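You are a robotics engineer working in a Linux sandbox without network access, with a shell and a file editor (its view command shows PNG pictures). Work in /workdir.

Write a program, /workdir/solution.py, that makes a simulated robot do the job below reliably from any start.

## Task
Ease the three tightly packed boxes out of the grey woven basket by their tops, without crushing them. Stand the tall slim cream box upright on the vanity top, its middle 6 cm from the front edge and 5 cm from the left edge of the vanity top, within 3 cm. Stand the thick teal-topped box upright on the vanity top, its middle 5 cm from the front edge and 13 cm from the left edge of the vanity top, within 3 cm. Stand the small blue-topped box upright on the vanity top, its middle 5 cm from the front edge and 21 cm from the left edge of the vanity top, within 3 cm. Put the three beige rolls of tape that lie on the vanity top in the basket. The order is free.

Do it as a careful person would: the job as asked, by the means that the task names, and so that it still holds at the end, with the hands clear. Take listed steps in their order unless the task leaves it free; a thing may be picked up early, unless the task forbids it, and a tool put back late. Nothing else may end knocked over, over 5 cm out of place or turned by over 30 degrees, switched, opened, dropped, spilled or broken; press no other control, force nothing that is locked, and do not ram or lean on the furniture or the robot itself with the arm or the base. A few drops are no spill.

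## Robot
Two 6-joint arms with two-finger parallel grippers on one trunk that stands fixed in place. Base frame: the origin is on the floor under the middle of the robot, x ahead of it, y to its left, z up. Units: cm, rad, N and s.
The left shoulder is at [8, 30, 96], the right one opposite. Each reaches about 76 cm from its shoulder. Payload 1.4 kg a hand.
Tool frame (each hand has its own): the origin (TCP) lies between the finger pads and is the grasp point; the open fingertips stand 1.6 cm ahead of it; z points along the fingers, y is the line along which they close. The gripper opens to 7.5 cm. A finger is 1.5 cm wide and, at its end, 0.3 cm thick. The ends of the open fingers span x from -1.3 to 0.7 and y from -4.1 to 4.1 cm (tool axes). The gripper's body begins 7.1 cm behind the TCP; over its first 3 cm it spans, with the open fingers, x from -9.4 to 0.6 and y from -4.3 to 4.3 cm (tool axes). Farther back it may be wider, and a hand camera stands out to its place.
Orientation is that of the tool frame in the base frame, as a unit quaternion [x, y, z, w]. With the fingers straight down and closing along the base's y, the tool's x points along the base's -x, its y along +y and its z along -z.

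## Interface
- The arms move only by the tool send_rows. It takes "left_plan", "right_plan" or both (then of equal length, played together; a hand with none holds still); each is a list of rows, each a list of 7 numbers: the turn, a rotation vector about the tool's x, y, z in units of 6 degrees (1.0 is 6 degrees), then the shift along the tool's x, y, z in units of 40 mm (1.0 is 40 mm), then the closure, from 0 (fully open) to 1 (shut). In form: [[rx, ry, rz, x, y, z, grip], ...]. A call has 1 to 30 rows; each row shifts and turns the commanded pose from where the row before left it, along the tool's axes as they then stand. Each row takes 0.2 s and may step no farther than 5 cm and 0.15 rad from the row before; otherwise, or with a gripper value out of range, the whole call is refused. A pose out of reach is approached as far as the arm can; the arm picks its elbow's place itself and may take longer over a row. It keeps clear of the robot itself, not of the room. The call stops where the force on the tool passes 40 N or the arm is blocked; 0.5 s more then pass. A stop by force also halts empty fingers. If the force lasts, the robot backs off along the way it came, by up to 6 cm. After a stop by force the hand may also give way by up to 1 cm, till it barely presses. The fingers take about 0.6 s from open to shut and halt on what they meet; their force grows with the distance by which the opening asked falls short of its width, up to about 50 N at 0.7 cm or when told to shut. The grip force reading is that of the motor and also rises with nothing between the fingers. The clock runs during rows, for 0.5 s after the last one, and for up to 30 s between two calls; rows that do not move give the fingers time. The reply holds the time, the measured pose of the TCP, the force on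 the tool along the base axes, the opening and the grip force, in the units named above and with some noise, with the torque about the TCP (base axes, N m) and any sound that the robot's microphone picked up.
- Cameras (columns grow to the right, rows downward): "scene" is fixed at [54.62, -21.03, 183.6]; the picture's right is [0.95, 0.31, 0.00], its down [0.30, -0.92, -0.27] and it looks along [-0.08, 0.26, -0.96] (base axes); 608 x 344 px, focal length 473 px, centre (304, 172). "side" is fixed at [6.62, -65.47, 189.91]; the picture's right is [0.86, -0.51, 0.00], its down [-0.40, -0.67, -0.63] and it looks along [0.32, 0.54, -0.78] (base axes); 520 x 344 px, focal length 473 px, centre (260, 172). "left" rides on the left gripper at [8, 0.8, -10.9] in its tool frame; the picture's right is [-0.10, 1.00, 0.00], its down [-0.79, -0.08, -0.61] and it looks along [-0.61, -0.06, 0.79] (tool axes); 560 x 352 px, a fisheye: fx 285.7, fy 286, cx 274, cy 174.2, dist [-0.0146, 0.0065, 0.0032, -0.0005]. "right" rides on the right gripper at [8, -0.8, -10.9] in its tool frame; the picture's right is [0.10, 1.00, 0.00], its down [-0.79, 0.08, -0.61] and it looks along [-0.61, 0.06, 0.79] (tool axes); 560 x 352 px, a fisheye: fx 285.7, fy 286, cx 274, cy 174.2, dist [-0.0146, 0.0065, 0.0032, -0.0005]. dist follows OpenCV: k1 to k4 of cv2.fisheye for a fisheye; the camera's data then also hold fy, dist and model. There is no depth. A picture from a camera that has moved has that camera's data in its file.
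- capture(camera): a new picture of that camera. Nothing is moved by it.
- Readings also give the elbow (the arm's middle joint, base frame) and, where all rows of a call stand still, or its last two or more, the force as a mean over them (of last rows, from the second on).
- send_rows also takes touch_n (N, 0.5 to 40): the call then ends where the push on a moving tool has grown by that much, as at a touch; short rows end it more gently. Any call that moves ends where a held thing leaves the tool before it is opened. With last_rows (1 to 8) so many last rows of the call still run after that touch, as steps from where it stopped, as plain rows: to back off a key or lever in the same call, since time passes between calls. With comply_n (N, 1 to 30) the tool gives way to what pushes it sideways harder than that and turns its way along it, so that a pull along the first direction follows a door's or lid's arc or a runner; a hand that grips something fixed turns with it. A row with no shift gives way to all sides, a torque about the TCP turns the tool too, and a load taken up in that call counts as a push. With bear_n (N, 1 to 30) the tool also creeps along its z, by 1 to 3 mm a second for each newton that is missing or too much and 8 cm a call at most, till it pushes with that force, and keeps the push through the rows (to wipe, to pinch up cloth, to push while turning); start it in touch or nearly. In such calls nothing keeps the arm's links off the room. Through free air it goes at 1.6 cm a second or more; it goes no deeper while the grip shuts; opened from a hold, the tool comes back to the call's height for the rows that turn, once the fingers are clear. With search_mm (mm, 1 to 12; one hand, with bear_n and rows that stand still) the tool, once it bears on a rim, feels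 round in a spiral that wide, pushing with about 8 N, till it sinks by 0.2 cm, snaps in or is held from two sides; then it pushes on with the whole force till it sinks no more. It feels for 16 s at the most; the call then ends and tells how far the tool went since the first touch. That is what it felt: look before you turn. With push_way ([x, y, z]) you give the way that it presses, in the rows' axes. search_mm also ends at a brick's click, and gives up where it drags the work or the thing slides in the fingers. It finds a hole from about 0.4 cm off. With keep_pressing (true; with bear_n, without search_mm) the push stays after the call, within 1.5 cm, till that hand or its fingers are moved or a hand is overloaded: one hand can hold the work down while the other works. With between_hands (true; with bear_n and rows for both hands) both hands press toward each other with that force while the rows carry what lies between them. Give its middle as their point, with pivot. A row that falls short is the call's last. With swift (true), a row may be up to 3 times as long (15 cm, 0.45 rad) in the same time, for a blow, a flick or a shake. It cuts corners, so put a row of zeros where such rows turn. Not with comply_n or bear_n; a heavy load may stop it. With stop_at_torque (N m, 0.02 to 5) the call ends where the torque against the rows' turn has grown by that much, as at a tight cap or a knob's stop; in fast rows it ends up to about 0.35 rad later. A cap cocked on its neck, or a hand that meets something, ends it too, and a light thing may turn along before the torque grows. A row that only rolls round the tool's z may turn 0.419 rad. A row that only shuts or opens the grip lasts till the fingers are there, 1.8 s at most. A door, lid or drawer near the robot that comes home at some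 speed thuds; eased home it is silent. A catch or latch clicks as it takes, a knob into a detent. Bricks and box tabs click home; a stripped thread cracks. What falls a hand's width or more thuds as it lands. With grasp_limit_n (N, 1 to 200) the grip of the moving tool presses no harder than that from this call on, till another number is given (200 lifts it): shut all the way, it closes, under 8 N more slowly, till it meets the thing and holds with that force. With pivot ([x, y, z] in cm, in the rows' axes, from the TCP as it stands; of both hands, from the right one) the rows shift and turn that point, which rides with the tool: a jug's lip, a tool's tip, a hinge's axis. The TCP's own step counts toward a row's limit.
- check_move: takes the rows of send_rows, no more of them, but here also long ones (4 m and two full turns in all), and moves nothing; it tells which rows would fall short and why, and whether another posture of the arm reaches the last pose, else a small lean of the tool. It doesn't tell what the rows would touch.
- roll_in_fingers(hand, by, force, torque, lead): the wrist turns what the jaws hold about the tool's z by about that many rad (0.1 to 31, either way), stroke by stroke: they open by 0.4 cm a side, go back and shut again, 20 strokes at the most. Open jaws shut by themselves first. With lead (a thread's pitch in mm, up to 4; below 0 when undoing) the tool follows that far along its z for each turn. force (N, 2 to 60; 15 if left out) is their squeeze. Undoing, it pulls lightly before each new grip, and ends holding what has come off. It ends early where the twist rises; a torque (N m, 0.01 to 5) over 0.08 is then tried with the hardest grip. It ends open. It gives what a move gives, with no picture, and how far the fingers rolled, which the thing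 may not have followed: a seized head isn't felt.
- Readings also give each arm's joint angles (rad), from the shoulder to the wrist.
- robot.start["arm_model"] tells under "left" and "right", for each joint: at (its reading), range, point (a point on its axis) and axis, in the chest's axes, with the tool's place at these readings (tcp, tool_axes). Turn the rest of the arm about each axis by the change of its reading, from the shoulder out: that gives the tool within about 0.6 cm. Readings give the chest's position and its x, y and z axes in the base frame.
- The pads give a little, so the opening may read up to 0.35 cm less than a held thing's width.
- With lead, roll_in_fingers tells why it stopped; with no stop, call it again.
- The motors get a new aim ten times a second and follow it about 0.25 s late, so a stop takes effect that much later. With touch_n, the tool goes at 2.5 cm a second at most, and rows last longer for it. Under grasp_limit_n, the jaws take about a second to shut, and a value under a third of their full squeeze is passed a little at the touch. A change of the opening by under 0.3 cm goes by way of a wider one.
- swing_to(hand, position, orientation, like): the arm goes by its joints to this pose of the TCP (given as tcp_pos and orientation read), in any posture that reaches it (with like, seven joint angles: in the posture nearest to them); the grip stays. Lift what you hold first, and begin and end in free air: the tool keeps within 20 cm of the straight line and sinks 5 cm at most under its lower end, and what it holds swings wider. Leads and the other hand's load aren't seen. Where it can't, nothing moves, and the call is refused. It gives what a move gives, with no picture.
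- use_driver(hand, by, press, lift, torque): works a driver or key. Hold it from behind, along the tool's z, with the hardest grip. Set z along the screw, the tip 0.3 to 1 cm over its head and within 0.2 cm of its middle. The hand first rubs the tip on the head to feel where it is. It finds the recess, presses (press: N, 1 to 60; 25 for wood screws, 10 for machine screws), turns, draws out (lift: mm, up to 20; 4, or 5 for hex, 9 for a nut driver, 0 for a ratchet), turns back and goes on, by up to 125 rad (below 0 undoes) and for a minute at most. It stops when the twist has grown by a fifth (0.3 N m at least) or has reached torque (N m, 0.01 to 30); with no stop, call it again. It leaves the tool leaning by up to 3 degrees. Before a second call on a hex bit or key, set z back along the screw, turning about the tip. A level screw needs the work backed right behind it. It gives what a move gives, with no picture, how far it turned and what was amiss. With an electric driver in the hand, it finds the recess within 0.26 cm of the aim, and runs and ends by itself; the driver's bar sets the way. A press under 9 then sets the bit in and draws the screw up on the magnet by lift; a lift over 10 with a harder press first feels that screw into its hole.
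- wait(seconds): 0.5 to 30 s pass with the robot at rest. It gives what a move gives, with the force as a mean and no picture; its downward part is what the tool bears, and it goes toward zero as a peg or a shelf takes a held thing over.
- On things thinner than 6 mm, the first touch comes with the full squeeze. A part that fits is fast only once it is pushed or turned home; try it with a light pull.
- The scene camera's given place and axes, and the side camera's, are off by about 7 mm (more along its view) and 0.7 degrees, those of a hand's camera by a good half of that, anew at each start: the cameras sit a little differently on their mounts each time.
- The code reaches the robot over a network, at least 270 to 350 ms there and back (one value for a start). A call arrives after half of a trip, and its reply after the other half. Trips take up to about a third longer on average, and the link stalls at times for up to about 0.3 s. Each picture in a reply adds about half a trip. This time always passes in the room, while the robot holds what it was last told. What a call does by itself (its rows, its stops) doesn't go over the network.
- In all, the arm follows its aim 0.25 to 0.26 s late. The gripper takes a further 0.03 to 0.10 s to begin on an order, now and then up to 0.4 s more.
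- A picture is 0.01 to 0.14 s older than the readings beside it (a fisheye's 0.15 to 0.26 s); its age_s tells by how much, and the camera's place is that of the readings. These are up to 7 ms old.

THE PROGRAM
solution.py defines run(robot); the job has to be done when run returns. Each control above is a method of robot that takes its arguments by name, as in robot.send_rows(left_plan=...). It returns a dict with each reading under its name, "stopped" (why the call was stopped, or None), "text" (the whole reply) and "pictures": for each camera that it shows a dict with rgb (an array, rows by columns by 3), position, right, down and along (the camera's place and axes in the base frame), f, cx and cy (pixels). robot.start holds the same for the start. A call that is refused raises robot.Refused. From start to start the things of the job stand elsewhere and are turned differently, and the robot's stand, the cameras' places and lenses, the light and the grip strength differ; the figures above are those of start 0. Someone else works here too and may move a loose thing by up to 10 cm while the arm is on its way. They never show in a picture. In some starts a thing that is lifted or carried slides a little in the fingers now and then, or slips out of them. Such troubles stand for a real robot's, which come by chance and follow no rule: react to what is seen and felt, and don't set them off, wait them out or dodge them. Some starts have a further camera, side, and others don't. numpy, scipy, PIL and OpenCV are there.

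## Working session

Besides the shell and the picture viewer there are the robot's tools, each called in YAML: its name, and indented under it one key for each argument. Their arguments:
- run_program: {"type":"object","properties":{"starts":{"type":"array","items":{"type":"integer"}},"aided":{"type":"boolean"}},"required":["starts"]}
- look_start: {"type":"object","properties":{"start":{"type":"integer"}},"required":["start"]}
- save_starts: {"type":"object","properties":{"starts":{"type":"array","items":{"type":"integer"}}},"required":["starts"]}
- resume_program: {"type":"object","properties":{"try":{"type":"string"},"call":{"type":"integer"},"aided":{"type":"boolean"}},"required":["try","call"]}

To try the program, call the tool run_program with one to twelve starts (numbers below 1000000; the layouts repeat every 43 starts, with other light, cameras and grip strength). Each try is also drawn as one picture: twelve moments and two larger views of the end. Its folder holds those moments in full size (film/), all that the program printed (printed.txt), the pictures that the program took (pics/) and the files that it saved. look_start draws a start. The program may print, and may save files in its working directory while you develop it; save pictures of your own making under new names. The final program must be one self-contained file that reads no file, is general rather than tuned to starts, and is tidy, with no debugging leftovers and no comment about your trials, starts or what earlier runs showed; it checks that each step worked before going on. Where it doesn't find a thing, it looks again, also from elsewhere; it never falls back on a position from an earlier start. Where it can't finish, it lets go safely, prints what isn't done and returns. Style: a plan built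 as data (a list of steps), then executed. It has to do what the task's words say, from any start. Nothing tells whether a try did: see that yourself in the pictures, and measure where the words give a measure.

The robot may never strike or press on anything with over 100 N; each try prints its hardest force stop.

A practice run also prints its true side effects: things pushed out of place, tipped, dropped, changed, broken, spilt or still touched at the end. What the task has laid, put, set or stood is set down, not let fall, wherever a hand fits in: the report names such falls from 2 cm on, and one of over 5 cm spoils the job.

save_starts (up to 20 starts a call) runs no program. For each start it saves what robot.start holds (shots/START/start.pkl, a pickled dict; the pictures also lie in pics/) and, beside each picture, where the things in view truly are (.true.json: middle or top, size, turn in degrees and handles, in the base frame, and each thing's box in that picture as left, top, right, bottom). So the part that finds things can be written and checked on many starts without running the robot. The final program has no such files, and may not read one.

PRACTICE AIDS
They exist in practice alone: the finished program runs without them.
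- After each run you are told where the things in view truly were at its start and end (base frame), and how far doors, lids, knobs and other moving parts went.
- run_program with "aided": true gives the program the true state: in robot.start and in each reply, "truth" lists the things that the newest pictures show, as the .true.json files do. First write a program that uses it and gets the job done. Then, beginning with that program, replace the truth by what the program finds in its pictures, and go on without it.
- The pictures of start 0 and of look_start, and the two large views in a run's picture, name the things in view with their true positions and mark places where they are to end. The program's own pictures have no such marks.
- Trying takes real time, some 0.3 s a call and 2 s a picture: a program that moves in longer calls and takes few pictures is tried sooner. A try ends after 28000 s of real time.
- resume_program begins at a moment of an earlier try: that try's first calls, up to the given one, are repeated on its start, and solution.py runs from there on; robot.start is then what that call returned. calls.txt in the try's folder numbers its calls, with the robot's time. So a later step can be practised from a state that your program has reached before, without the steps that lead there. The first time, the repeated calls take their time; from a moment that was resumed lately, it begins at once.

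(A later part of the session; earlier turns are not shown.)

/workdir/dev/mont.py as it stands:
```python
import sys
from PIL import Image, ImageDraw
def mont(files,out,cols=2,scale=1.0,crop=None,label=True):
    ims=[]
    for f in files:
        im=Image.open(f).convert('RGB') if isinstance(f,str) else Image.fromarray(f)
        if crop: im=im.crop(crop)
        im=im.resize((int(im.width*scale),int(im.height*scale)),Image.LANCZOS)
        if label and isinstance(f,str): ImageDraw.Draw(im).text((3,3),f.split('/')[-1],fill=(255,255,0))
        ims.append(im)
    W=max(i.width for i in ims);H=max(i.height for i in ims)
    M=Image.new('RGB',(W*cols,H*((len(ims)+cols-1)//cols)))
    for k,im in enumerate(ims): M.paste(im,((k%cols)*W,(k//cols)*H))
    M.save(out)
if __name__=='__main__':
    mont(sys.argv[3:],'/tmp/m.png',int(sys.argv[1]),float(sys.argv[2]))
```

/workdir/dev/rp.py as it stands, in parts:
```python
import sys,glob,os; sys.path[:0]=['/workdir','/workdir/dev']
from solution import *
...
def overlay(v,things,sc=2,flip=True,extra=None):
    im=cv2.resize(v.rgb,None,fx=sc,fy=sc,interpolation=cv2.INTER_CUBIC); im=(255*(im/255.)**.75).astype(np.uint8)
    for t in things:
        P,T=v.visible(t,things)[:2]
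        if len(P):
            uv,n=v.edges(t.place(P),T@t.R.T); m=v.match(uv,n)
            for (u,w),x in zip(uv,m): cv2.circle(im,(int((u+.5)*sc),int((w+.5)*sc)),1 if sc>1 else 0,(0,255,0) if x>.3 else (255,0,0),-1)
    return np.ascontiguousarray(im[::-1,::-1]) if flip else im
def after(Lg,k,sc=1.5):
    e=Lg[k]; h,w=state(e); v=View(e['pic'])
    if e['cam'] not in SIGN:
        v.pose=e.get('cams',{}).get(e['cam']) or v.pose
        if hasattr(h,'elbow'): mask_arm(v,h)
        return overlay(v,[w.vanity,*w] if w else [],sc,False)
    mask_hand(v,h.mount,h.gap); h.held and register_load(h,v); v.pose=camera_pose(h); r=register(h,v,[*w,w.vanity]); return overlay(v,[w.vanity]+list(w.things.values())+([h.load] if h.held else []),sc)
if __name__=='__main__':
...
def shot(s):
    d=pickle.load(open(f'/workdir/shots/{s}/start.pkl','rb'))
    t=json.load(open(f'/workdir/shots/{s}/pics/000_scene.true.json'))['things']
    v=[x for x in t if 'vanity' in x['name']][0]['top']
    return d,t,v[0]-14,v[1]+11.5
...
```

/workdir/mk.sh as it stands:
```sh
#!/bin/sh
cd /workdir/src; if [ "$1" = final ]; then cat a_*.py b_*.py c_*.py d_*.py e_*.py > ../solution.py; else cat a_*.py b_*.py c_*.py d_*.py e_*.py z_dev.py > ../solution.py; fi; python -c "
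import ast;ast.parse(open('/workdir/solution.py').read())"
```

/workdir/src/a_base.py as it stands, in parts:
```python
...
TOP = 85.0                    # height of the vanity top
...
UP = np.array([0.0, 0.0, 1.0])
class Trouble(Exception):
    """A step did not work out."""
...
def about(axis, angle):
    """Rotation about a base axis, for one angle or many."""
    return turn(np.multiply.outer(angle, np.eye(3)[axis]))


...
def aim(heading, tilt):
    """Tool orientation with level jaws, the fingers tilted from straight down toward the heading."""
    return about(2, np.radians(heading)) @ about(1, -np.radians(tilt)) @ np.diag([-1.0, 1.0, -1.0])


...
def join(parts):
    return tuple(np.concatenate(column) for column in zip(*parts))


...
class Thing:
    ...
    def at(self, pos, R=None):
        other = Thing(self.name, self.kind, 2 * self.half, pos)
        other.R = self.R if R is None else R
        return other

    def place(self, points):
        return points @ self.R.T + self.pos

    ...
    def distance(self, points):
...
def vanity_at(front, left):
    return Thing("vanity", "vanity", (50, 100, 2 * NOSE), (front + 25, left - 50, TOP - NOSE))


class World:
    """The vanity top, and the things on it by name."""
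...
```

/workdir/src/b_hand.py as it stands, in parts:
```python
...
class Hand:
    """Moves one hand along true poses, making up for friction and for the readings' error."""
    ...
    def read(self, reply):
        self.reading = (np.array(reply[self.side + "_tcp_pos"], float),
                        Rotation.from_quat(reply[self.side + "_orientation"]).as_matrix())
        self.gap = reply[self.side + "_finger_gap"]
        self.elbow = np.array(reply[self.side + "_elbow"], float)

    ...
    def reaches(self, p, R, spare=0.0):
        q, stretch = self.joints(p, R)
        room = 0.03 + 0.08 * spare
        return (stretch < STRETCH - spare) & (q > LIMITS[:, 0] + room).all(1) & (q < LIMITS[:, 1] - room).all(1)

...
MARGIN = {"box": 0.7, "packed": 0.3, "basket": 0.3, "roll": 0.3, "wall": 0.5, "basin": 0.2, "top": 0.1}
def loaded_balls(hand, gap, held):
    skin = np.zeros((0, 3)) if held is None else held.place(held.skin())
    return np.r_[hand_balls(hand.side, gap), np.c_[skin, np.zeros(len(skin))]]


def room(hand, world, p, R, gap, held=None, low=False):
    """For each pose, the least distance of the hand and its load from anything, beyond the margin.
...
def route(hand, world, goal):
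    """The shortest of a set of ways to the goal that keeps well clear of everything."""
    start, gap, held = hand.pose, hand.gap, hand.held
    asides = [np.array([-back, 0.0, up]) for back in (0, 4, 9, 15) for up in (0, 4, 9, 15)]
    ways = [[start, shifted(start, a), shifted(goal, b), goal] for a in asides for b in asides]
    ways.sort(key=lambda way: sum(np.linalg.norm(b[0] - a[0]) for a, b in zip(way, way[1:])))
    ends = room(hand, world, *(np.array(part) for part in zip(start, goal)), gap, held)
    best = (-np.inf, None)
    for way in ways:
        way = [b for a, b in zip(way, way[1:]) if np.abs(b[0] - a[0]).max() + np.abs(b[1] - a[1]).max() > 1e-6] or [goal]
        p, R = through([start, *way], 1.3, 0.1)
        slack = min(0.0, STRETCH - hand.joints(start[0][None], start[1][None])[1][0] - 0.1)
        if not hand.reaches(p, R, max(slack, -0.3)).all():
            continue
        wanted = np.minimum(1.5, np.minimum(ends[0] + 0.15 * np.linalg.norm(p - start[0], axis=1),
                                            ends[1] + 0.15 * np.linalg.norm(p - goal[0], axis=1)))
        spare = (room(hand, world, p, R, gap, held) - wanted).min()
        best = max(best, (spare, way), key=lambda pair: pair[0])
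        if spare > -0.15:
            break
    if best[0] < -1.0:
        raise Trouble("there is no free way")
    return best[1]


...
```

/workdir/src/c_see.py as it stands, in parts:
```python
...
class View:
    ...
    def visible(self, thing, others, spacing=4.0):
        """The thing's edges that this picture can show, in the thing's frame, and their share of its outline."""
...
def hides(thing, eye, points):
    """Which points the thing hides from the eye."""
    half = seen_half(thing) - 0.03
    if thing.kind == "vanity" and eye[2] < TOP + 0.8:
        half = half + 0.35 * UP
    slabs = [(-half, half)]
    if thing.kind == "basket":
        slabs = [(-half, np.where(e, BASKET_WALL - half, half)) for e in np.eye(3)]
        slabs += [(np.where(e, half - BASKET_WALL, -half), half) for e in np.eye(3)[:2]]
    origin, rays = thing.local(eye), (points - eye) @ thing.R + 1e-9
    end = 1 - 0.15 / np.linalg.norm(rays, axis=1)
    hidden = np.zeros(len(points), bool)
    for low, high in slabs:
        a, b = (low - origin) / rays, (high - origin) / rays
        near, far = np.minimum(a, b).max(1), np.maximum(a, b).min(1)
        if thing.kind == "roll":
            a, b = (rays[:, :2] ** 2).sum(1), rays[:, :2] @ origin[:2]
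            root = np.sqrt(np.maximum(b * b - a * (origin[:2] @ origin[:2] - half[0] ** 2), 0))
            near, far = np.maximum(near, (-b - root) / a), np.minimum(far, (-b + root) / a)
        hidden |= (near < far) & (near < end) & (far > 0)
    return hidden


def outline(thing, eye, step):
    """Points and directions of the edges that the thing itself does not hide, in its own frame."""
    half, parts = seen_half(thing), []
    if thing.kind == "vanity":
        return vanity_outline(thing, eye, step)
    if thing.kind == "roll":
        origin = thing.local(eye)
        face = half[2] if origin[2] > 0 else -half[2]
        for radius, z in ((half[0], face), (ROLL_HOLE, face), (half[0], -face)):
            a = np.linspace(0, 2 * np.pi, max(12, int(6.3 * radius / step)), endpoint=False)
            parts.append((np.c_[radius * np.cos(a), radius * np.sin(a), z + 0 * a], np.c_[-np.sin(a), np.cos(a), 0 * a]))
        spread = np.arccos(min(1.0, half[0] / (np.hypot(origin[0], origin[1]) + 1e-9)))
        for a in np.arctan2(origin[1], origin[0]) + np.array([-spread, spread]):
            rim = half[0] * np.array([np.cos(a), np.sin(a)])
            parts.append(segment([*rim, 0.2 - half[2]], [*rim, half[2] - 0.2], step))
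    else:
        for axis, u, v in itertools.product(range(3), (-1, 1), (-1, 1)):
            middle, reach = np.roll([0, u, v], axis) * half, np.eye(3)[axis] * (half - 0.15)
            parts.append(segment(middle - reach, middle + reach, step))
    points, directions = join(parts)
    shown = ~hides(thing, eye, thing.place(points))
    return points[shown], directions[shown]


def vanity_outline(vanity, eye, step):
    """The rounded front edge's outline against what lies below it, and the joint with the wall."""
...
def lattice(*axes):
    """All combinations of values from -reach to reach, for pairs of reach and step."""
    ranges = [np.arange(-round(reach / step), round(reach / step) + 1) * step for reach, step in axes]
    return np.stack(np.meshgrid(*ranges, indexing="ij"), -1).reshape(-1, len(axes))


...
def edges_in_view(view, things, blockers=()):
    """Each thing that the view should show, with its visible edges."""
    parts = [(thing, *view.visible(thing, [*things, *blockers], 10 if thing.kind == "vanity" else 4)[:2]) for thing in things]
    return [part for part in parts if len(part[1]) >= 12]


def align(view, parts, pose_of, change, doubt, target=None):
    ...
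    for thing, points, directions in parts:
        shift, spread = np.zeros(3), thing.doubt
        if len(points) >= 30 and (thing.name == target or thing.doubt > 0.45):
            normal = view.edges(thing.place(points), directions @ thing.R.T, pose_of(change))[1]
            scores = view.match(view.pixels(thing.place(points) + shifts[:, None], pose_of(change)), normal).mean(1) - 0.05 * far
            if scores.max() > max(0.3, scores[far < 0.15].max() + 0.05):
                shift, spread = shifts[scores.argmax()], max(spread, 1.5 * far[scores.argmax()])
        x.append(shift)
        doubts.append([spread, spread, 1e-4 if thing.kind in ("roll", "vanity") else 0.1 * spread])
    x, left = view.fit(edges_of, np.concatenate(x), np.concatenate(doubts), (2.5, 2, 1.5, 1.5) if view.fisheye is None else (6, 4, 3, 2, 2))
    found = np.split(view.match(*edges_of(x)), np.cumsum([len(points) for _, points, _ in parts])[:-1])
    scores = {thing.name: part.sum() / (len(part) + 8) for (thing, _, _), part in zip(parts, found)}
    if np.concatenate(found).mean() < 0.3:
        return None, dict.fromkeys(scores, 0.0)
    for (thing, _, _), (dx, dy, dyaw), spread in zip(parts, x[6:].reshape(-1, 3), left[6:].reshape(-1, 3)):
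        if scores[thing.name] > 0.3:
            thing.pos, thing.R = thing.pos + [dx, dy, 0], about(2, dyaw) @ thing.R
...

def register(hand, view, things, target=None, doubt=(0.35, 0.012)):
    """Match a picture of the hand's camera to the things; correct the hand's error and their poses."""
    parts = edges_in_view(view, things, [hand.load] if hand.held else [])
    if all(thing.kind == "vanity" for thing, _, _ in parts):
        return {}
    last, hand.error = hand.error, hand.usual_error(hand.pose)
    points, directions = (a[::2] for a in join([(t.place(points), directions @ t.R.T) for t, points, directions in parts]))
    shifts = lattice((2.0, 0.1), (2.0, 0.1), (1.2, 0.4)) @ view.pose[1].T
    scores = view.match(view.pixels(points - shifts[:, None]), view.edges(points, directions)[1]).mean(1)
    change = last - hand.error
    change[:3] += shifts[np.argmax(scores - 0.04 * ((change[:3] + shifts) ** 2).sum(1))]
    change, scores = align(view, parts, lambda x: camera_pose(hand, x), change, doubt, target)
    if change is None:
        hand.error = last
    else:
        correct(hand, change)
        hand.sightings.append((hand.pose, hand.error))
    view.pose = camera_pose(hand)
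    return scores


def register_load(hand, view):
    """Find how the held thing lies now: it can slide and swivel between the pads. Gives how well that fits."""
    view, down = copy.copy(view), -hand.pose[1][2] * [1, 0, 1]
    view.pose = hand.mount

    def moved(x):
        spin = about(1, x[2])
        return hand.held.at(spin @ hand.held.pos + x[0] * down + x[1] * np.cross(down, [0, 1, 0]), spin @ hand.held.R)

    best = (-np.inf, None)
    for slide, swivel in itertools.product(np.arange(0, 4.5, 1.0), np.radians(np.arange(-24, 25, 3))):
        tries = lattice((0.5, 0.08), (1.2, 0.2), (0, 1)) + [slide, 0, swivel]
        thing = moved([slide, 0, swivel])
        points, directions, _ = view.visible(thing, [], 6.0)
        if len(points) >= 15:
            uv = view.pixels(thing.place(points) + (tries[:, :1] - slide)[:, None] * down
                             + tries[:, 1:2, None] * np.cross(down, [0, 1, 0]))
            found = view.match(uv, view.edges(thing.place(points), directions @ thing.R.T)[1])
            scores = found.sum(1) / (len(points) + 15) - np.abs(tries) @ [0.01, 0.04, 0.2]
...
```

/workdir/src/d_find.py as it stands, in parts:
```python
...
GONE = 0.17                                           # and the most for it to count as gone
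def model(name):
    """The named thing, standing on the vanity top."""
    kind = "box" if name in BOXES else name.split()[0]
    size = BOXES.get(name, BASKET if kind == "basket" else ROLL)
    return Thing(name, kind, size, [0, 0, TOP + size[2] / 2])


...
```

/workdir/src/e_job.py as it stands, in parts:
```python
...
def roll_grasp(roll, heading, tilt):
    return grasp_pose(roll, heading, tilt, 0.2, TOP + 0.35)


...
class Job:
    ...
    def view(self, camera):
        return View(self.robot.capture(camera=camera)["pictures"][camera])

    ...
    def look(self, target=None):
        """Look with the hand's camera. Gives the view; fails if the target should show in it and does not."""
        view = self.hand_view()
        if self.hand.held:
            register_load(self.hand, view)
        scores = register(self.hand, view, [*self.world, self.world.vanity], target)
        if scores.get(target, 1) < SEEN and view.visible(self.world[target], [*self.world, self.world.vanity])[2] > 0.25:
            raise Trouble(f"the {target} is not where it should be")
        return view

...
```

```bash
cd /workdir && cat > /tmp/t10.py <<'EOF'
import sys; sys.path.insert(0,'/workdir/dev')
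from rp import *
import time
def head(hand, world, p, R, gap, held):
    balls = loaded_balls(hand, gap, held)
    cell, corner = 0.15, np.array([world.front - 25, world.left - 60])
    floor = np.dstack([np.moveaxis(np.indices((450, 450)), 0, -1) * cell + corner, np.zeros((450, 450))])
    sink = np.full(len(p), np.inf)
    for radius in np.unique(balls[:, 3]):
        heights = np.where(floor[..., 0] > world.front - 1 - radius, TOP + 1.0, 0.0)
        heights[floor[..., 1] > world.left - 2 - radius] = 200
        for thing in world:
            margin = MARGIN[thing.kind] + 0.25
            over = thing.distance(floor + thing.pos[2] * UP) < margin + radius
            heights[over] = np.maximum(heights[over], thing.top + margin)
        for a in range(0,len(p),4000):
            points = p[a:a+4000, None] + balls[balls[:, 3] == radius, :3] @ R[a:a+4000].transpose(0, 2, 1)
            i, j = np.moveaxis(np.rint((points[..., :2] - corner) / cell).astype(int).clip(0, 449), -1, 0)
            sink[a:a+4000] = np.minimum(sink[a:a+4000], (points[..., 2] - radius - heights[i, j]).min(1))
    return sink
def world_at(F,L):
    ts=[model('cream').at([F+6,L-5,94.1],about(2,.1)),model('teal').at([F+5,L-12.3,92.4]),model('blue').at([F+4.7,L-20,89.9]),model('basket').at([F+15.2,L-17.3,89.4])]
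    return World(vanity_at(F,L),ts)
for F in (47,52,57):
  for L in (15,20,25,30):
    w=world_at(F,L); out=[]
    for side in ('left','right'):
        h=Hand.__new__(Hand); h.side=side; h.error=np.array([0,0,-1.,0,0,0])
        g=roll_grasp(model('roll 1').at([0,0,85.8]),0,60); h.held=model('roll 1').at((np.array([0,0,85.8])-g[0])@g[1],g[1].T)
        for rolls in ((0,),(-90,-60,-30,0,30,60,90)):
            spots = w['basket'].place(lattice((1.7, 0.85), (2.4, 1.2), (0, 1)))
            ch=np.array([(a,b,c) for a in range(-50,61,10) for b in range(10,86,6) for c in rolls])
            R=np.array([aim(a,b)@about(2,np.radians(c)) for a,b,c in ch])
            n=len(spots); spots,R,ch=np.repeat(spots,len(R),0),np.tile(R,(n,1,1)),np.tile(ch,(n,1))
            p=spots-R@h.held.pos; near=h.reaches(p+4*UP,R,.2); p,R,ch,spots=p[near],R[near],ch[near],spots[near]
            if not len(p): out.append('   none'); continue
            s=head(h,w,p,R,5.9,h.held); p=p-s[:,None]*UP; ok=h.reaches(p,R,.5)&h.reaches(p+np.maximum(2,7+s)[:,None]*UP,R,.5)
            if not ok.any(): out.append('   none'); continue
            s[~ok]=-99; i=s.argmax(); out.append(f'{89.4-s[i]-86.2:5.1f} {ch[i]}')
    print(F,L,' | '.join(f'{o:22s}' for o in out))
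EOF
python /tmp/t10.py
```

```text
47 15   8.5 [20 76  0]       |   8.5 [20 76  0]       |   5.8 [40 52  0]       |   5.8 [40 52  0]      
47 20   8.3 [20 64  0]       |   8.3 [20 64  0]       |   6.2 [40 58  0]       |   6.2 [40 58  0]      
47 25   7.2 [30 64  0]       |   7.2 [30 64  0]       |   6.6 [40 64  0]       |   6.6 [40 64  0]      
47 30   6.7 [30 52  0]       |   6.7 [-20  34  90]    |   7.2 [30 64  0]       |   7.2 [30 64  0]      
52 15  13.8 [ 0 76  0]       |  11.5 [ 20  82 -30]    |   6.6 [40 64  0]       |   6.6 [40 64  0]      
52 20   8.5 [20 76  0]       |   8.5 [20 76  0]       |   7.0 [40 64  0]       |   7.0 [40 64  0]      
52 25   8.3 [20 64  0]       |   8.3 [20 64  0]       |   7.5 [30 70  0]       |   7.5 [30 70  0]      
52 30   7.3 [30 64  0]       |   7.3 [30 64  0]       |   8.2 [60 82  0]       |   8.2 [60 82  0]      
57 15    none                |  15.9 [-10  76 -30]    |   7.5 [30 70  0]       |   7.5 [30 70  0]      
57 20  14.0 [ 0 76  0]       |  11.5 [ 20  82 -30]    |   7.9 [30 70  0]       |   7.9 [30 70  0]      
57 25   9.1 [20 82  0]       |   9.1 [20 82  0]       |   8.6 [30 76  0]       |   8.6 [30 76  0]      
57 30   8.3 [20 70  0]       |   8.3 [20 70  0]       |    none                |  11.1 [30 76 90]      
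```

```bash
cd /workdir && cat > /tmp/t11.py <<'EOF'
import sys; sys.path.insert(0,'/workdir/dev')
from rp import *
import collections
c=collections.defaultdict(list)
for s in range(44):
    d,t,F,L=shot(s); b=[x for x in t if x['name']=='woven basket'][0]
    c[(F,L)].append(f"{s}{'' if 'side' in d['pictures'] else '-'}({b['centre'][0]-F:.1f},{L-b['centre'][1]:.1f},{b['yaw']:.0f})")
for k in sorted(c): print(k,*c[k])
EOF
python /tmp/t11.py; python - <<'EOF'
import sys; sys.path.insert(0,'/workdir/dev')
from mont import mont
import cv2,numpy as np
from PIL import Image
ims=[np.array(Image.open(f'/workdir/shots/3/pics/000_{c}.png').convert('RGB').resize((840,528))) for c in ('left','right')]
mont(ims,'/tmp/m.png',2)
EOF
```

```text
(47.0, 20.0) 35(15.2,16.0,-90)
(47.0, 25.0) 4(15.2,17.5,-90) 7(15.2,17.5,-90) 10(15.2,17.5,-90) 17(15.2,16.0,-90) 22(15.2,17.5,-90) 25(15.2,16.6,-90) 32(15.2,17.5,-90) 37(15.2,16.2,-90)
(47.0, 30.0) 11-(15.2,17.5,-90)
(52.0, 15.0) 24(15.2,16.6,-90)
(52.0, 20.0) 0(15.2,17.5,-90) 16(15.2,17.5,-90) 19(15.2,17.5,-90) 21(15.2,17.5,-90) 27(15.2,16.3,-90) 28(15.2,15.8,-90) 41(15.2,16.0,-90) 42(15.2,16.0,-90) 43(15.2,17.5,-90)
(52.0, 25.0) 1(15.2,16.4,-90) 2(15.2,17.5,-90) 3(15.2,17.5,-90) 5(16.3,17.4,-90) 9(15.2,17.5,-90) 13(16.4,17.4,-90) 14(15.2,17.5,-90) 26(15.2,17.5,-90) 29(15.2,17.5,-90) 31(15.2,17.5,-90) 33(15.2,17.5,-90) 36(15.2,16.7,-90) 38(15.2,17.5,-90)
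(52.0, 30.0) 8(15.2,17.5,-90) 20(15.2,17.5,-90) 23(15.2,16.2,-90) 34(15.2,16.4,-90) 39-(15.2,17.5,-90) 40(15.2,17.5,-90)
(57.0, 20.0) 12(15.2,17.5,-90) 15(15.2,16.5,-90)
(57.0, 25.0) 6(15.2,16.1,-90)
(57.0, 30.0) 18(15.2,16.0,-90) 30(15.2,16.1,-90)
```

View /tmp/m.png

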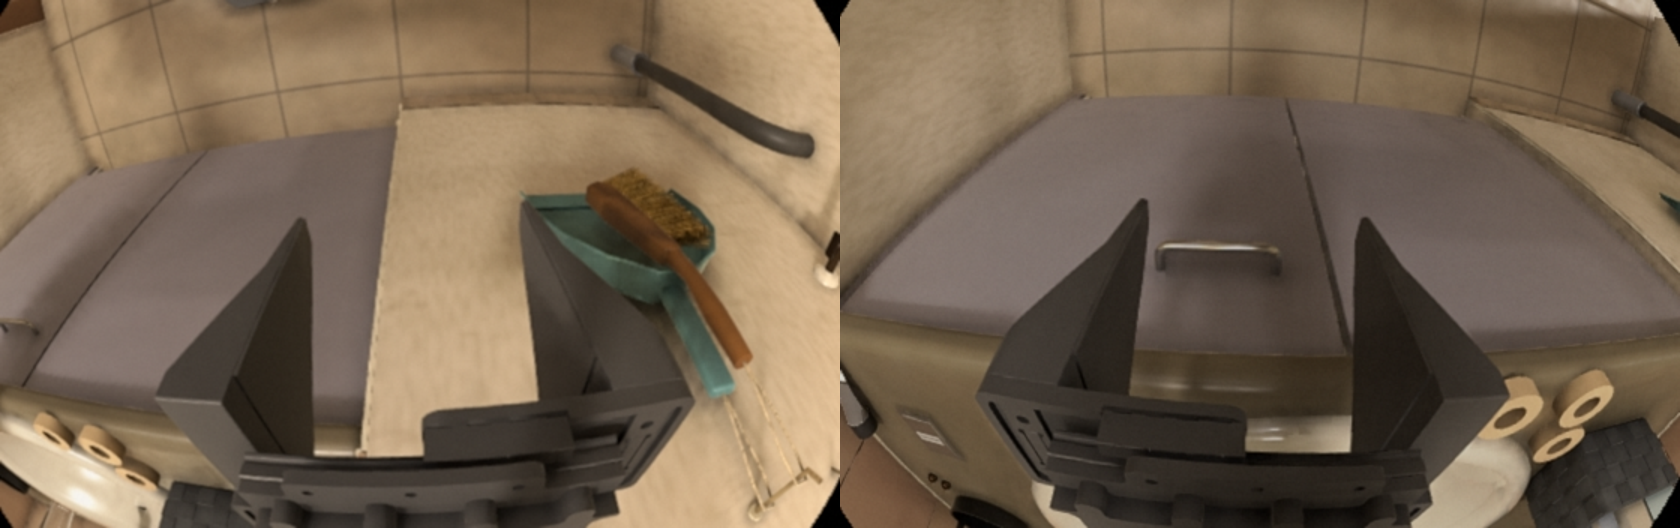

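```bash
cd /workdir && python - <<'EOF'
import re
def sub(f,a,b,n=1):
    s=open(f).read(); assert s.count(a)>=1,(f,a); open(f,'w').write(s.replace(a,b) if n==0 else s.replace(a,b,n))
c='src/c_see.py'
sub(c,'''    if thing.kind == "vanity":
        return vanity_outline(thing, eye, step)
''','')
sub(c,'''    parts = [(thing, *view.visible(thing, [*things, *blockers], 10 if thing.kind == "vanity" else 4)[:2]) for thing in things]''','''    parts = [(thing, *view.visible(thing, [*things, *blockers])[:2]) for thing in things]''')
sub(c,'''thing.kind in ("roll", "vanity")''','''thing.kind == "roll"''')
sub(c,'''def register(hand, view, things, target=None, doubt=(0.35, 0.012)):''','''def register(hand, view, things, blockers=(), target=None, doubt=(0.35, 0.012)):''')
sub(c,'''    parts = edges_in_view(view, things, [hand.load] if hand.held else [])
    if all(thing.kind == "vanity" for thing, _, _ in parts):''','''    parts = edges_in_view(view, things, [*blockers, hand.load] if hand.held else blockers)
    if not parts:''')
sub('src/e_job.py','''register(self.hand, view, [*self.world, self.world.vanity], target)''','''register(self.hand, view, list(self.world), [self.world.vanity], target)''')
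b='src/b_hand.py'
sub(b,'''    best = (-np.inf, None)
    for way in ways:''','''    best = (-np.inf, -np.inf, None)
    for way in ways:''')
sub(b,'''        spare = (room(hand, world, p, R, gap, held) - wanted).min()
        best = max(best, (spare, way), key=lambda pair: pair[0])
        if spare > -0.15:
            break
    if best[0] < -1.0:
        raise Trouble("there is no free way")
    return best[1]''','''        free = room(hand, world, p, R, gap, held)
        best = max(best, ((free - wanted).min(), free.min(), way), key=lambda choice: choice[0])
        if best[0] > -0.15:
            break
    if best[1] < min(0.0, *ends) - 0.3:
        raise Trouble("there is no free way")
    return best[2]''')
sub('dev/rp.py','r=register(h,v,[*w,w.vanity]); return overlay(v,[w.vanity]+list(w.things.values())','r=register(h,v,[*w],[w.vanity]); return overlay(v,list(w.things.values())')
sub('dev/rp.py','[w.vanity,*w] if w else []','[*w] if w else []')
EOF
./mk.sh && python dev/rp.py 022_start12 50 && cat > lg2 <<'EOF'
#!/bin/sh
# very brief log: only troubles
for d in /workdir/runs/$1_start*; do echo "## $d $(grep survey $d/log.txt | cut -c3-70) $(tail -1 $d/log.txt)"; grep -E "TROUBLE|STOP|GONE|Traceback|Error|recover|^    seek [^r]" $d/log.txt | cut -c1-150 | head -${2:-14}; done
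EOF
chmod +x lg2
```

```text
(no output)
```

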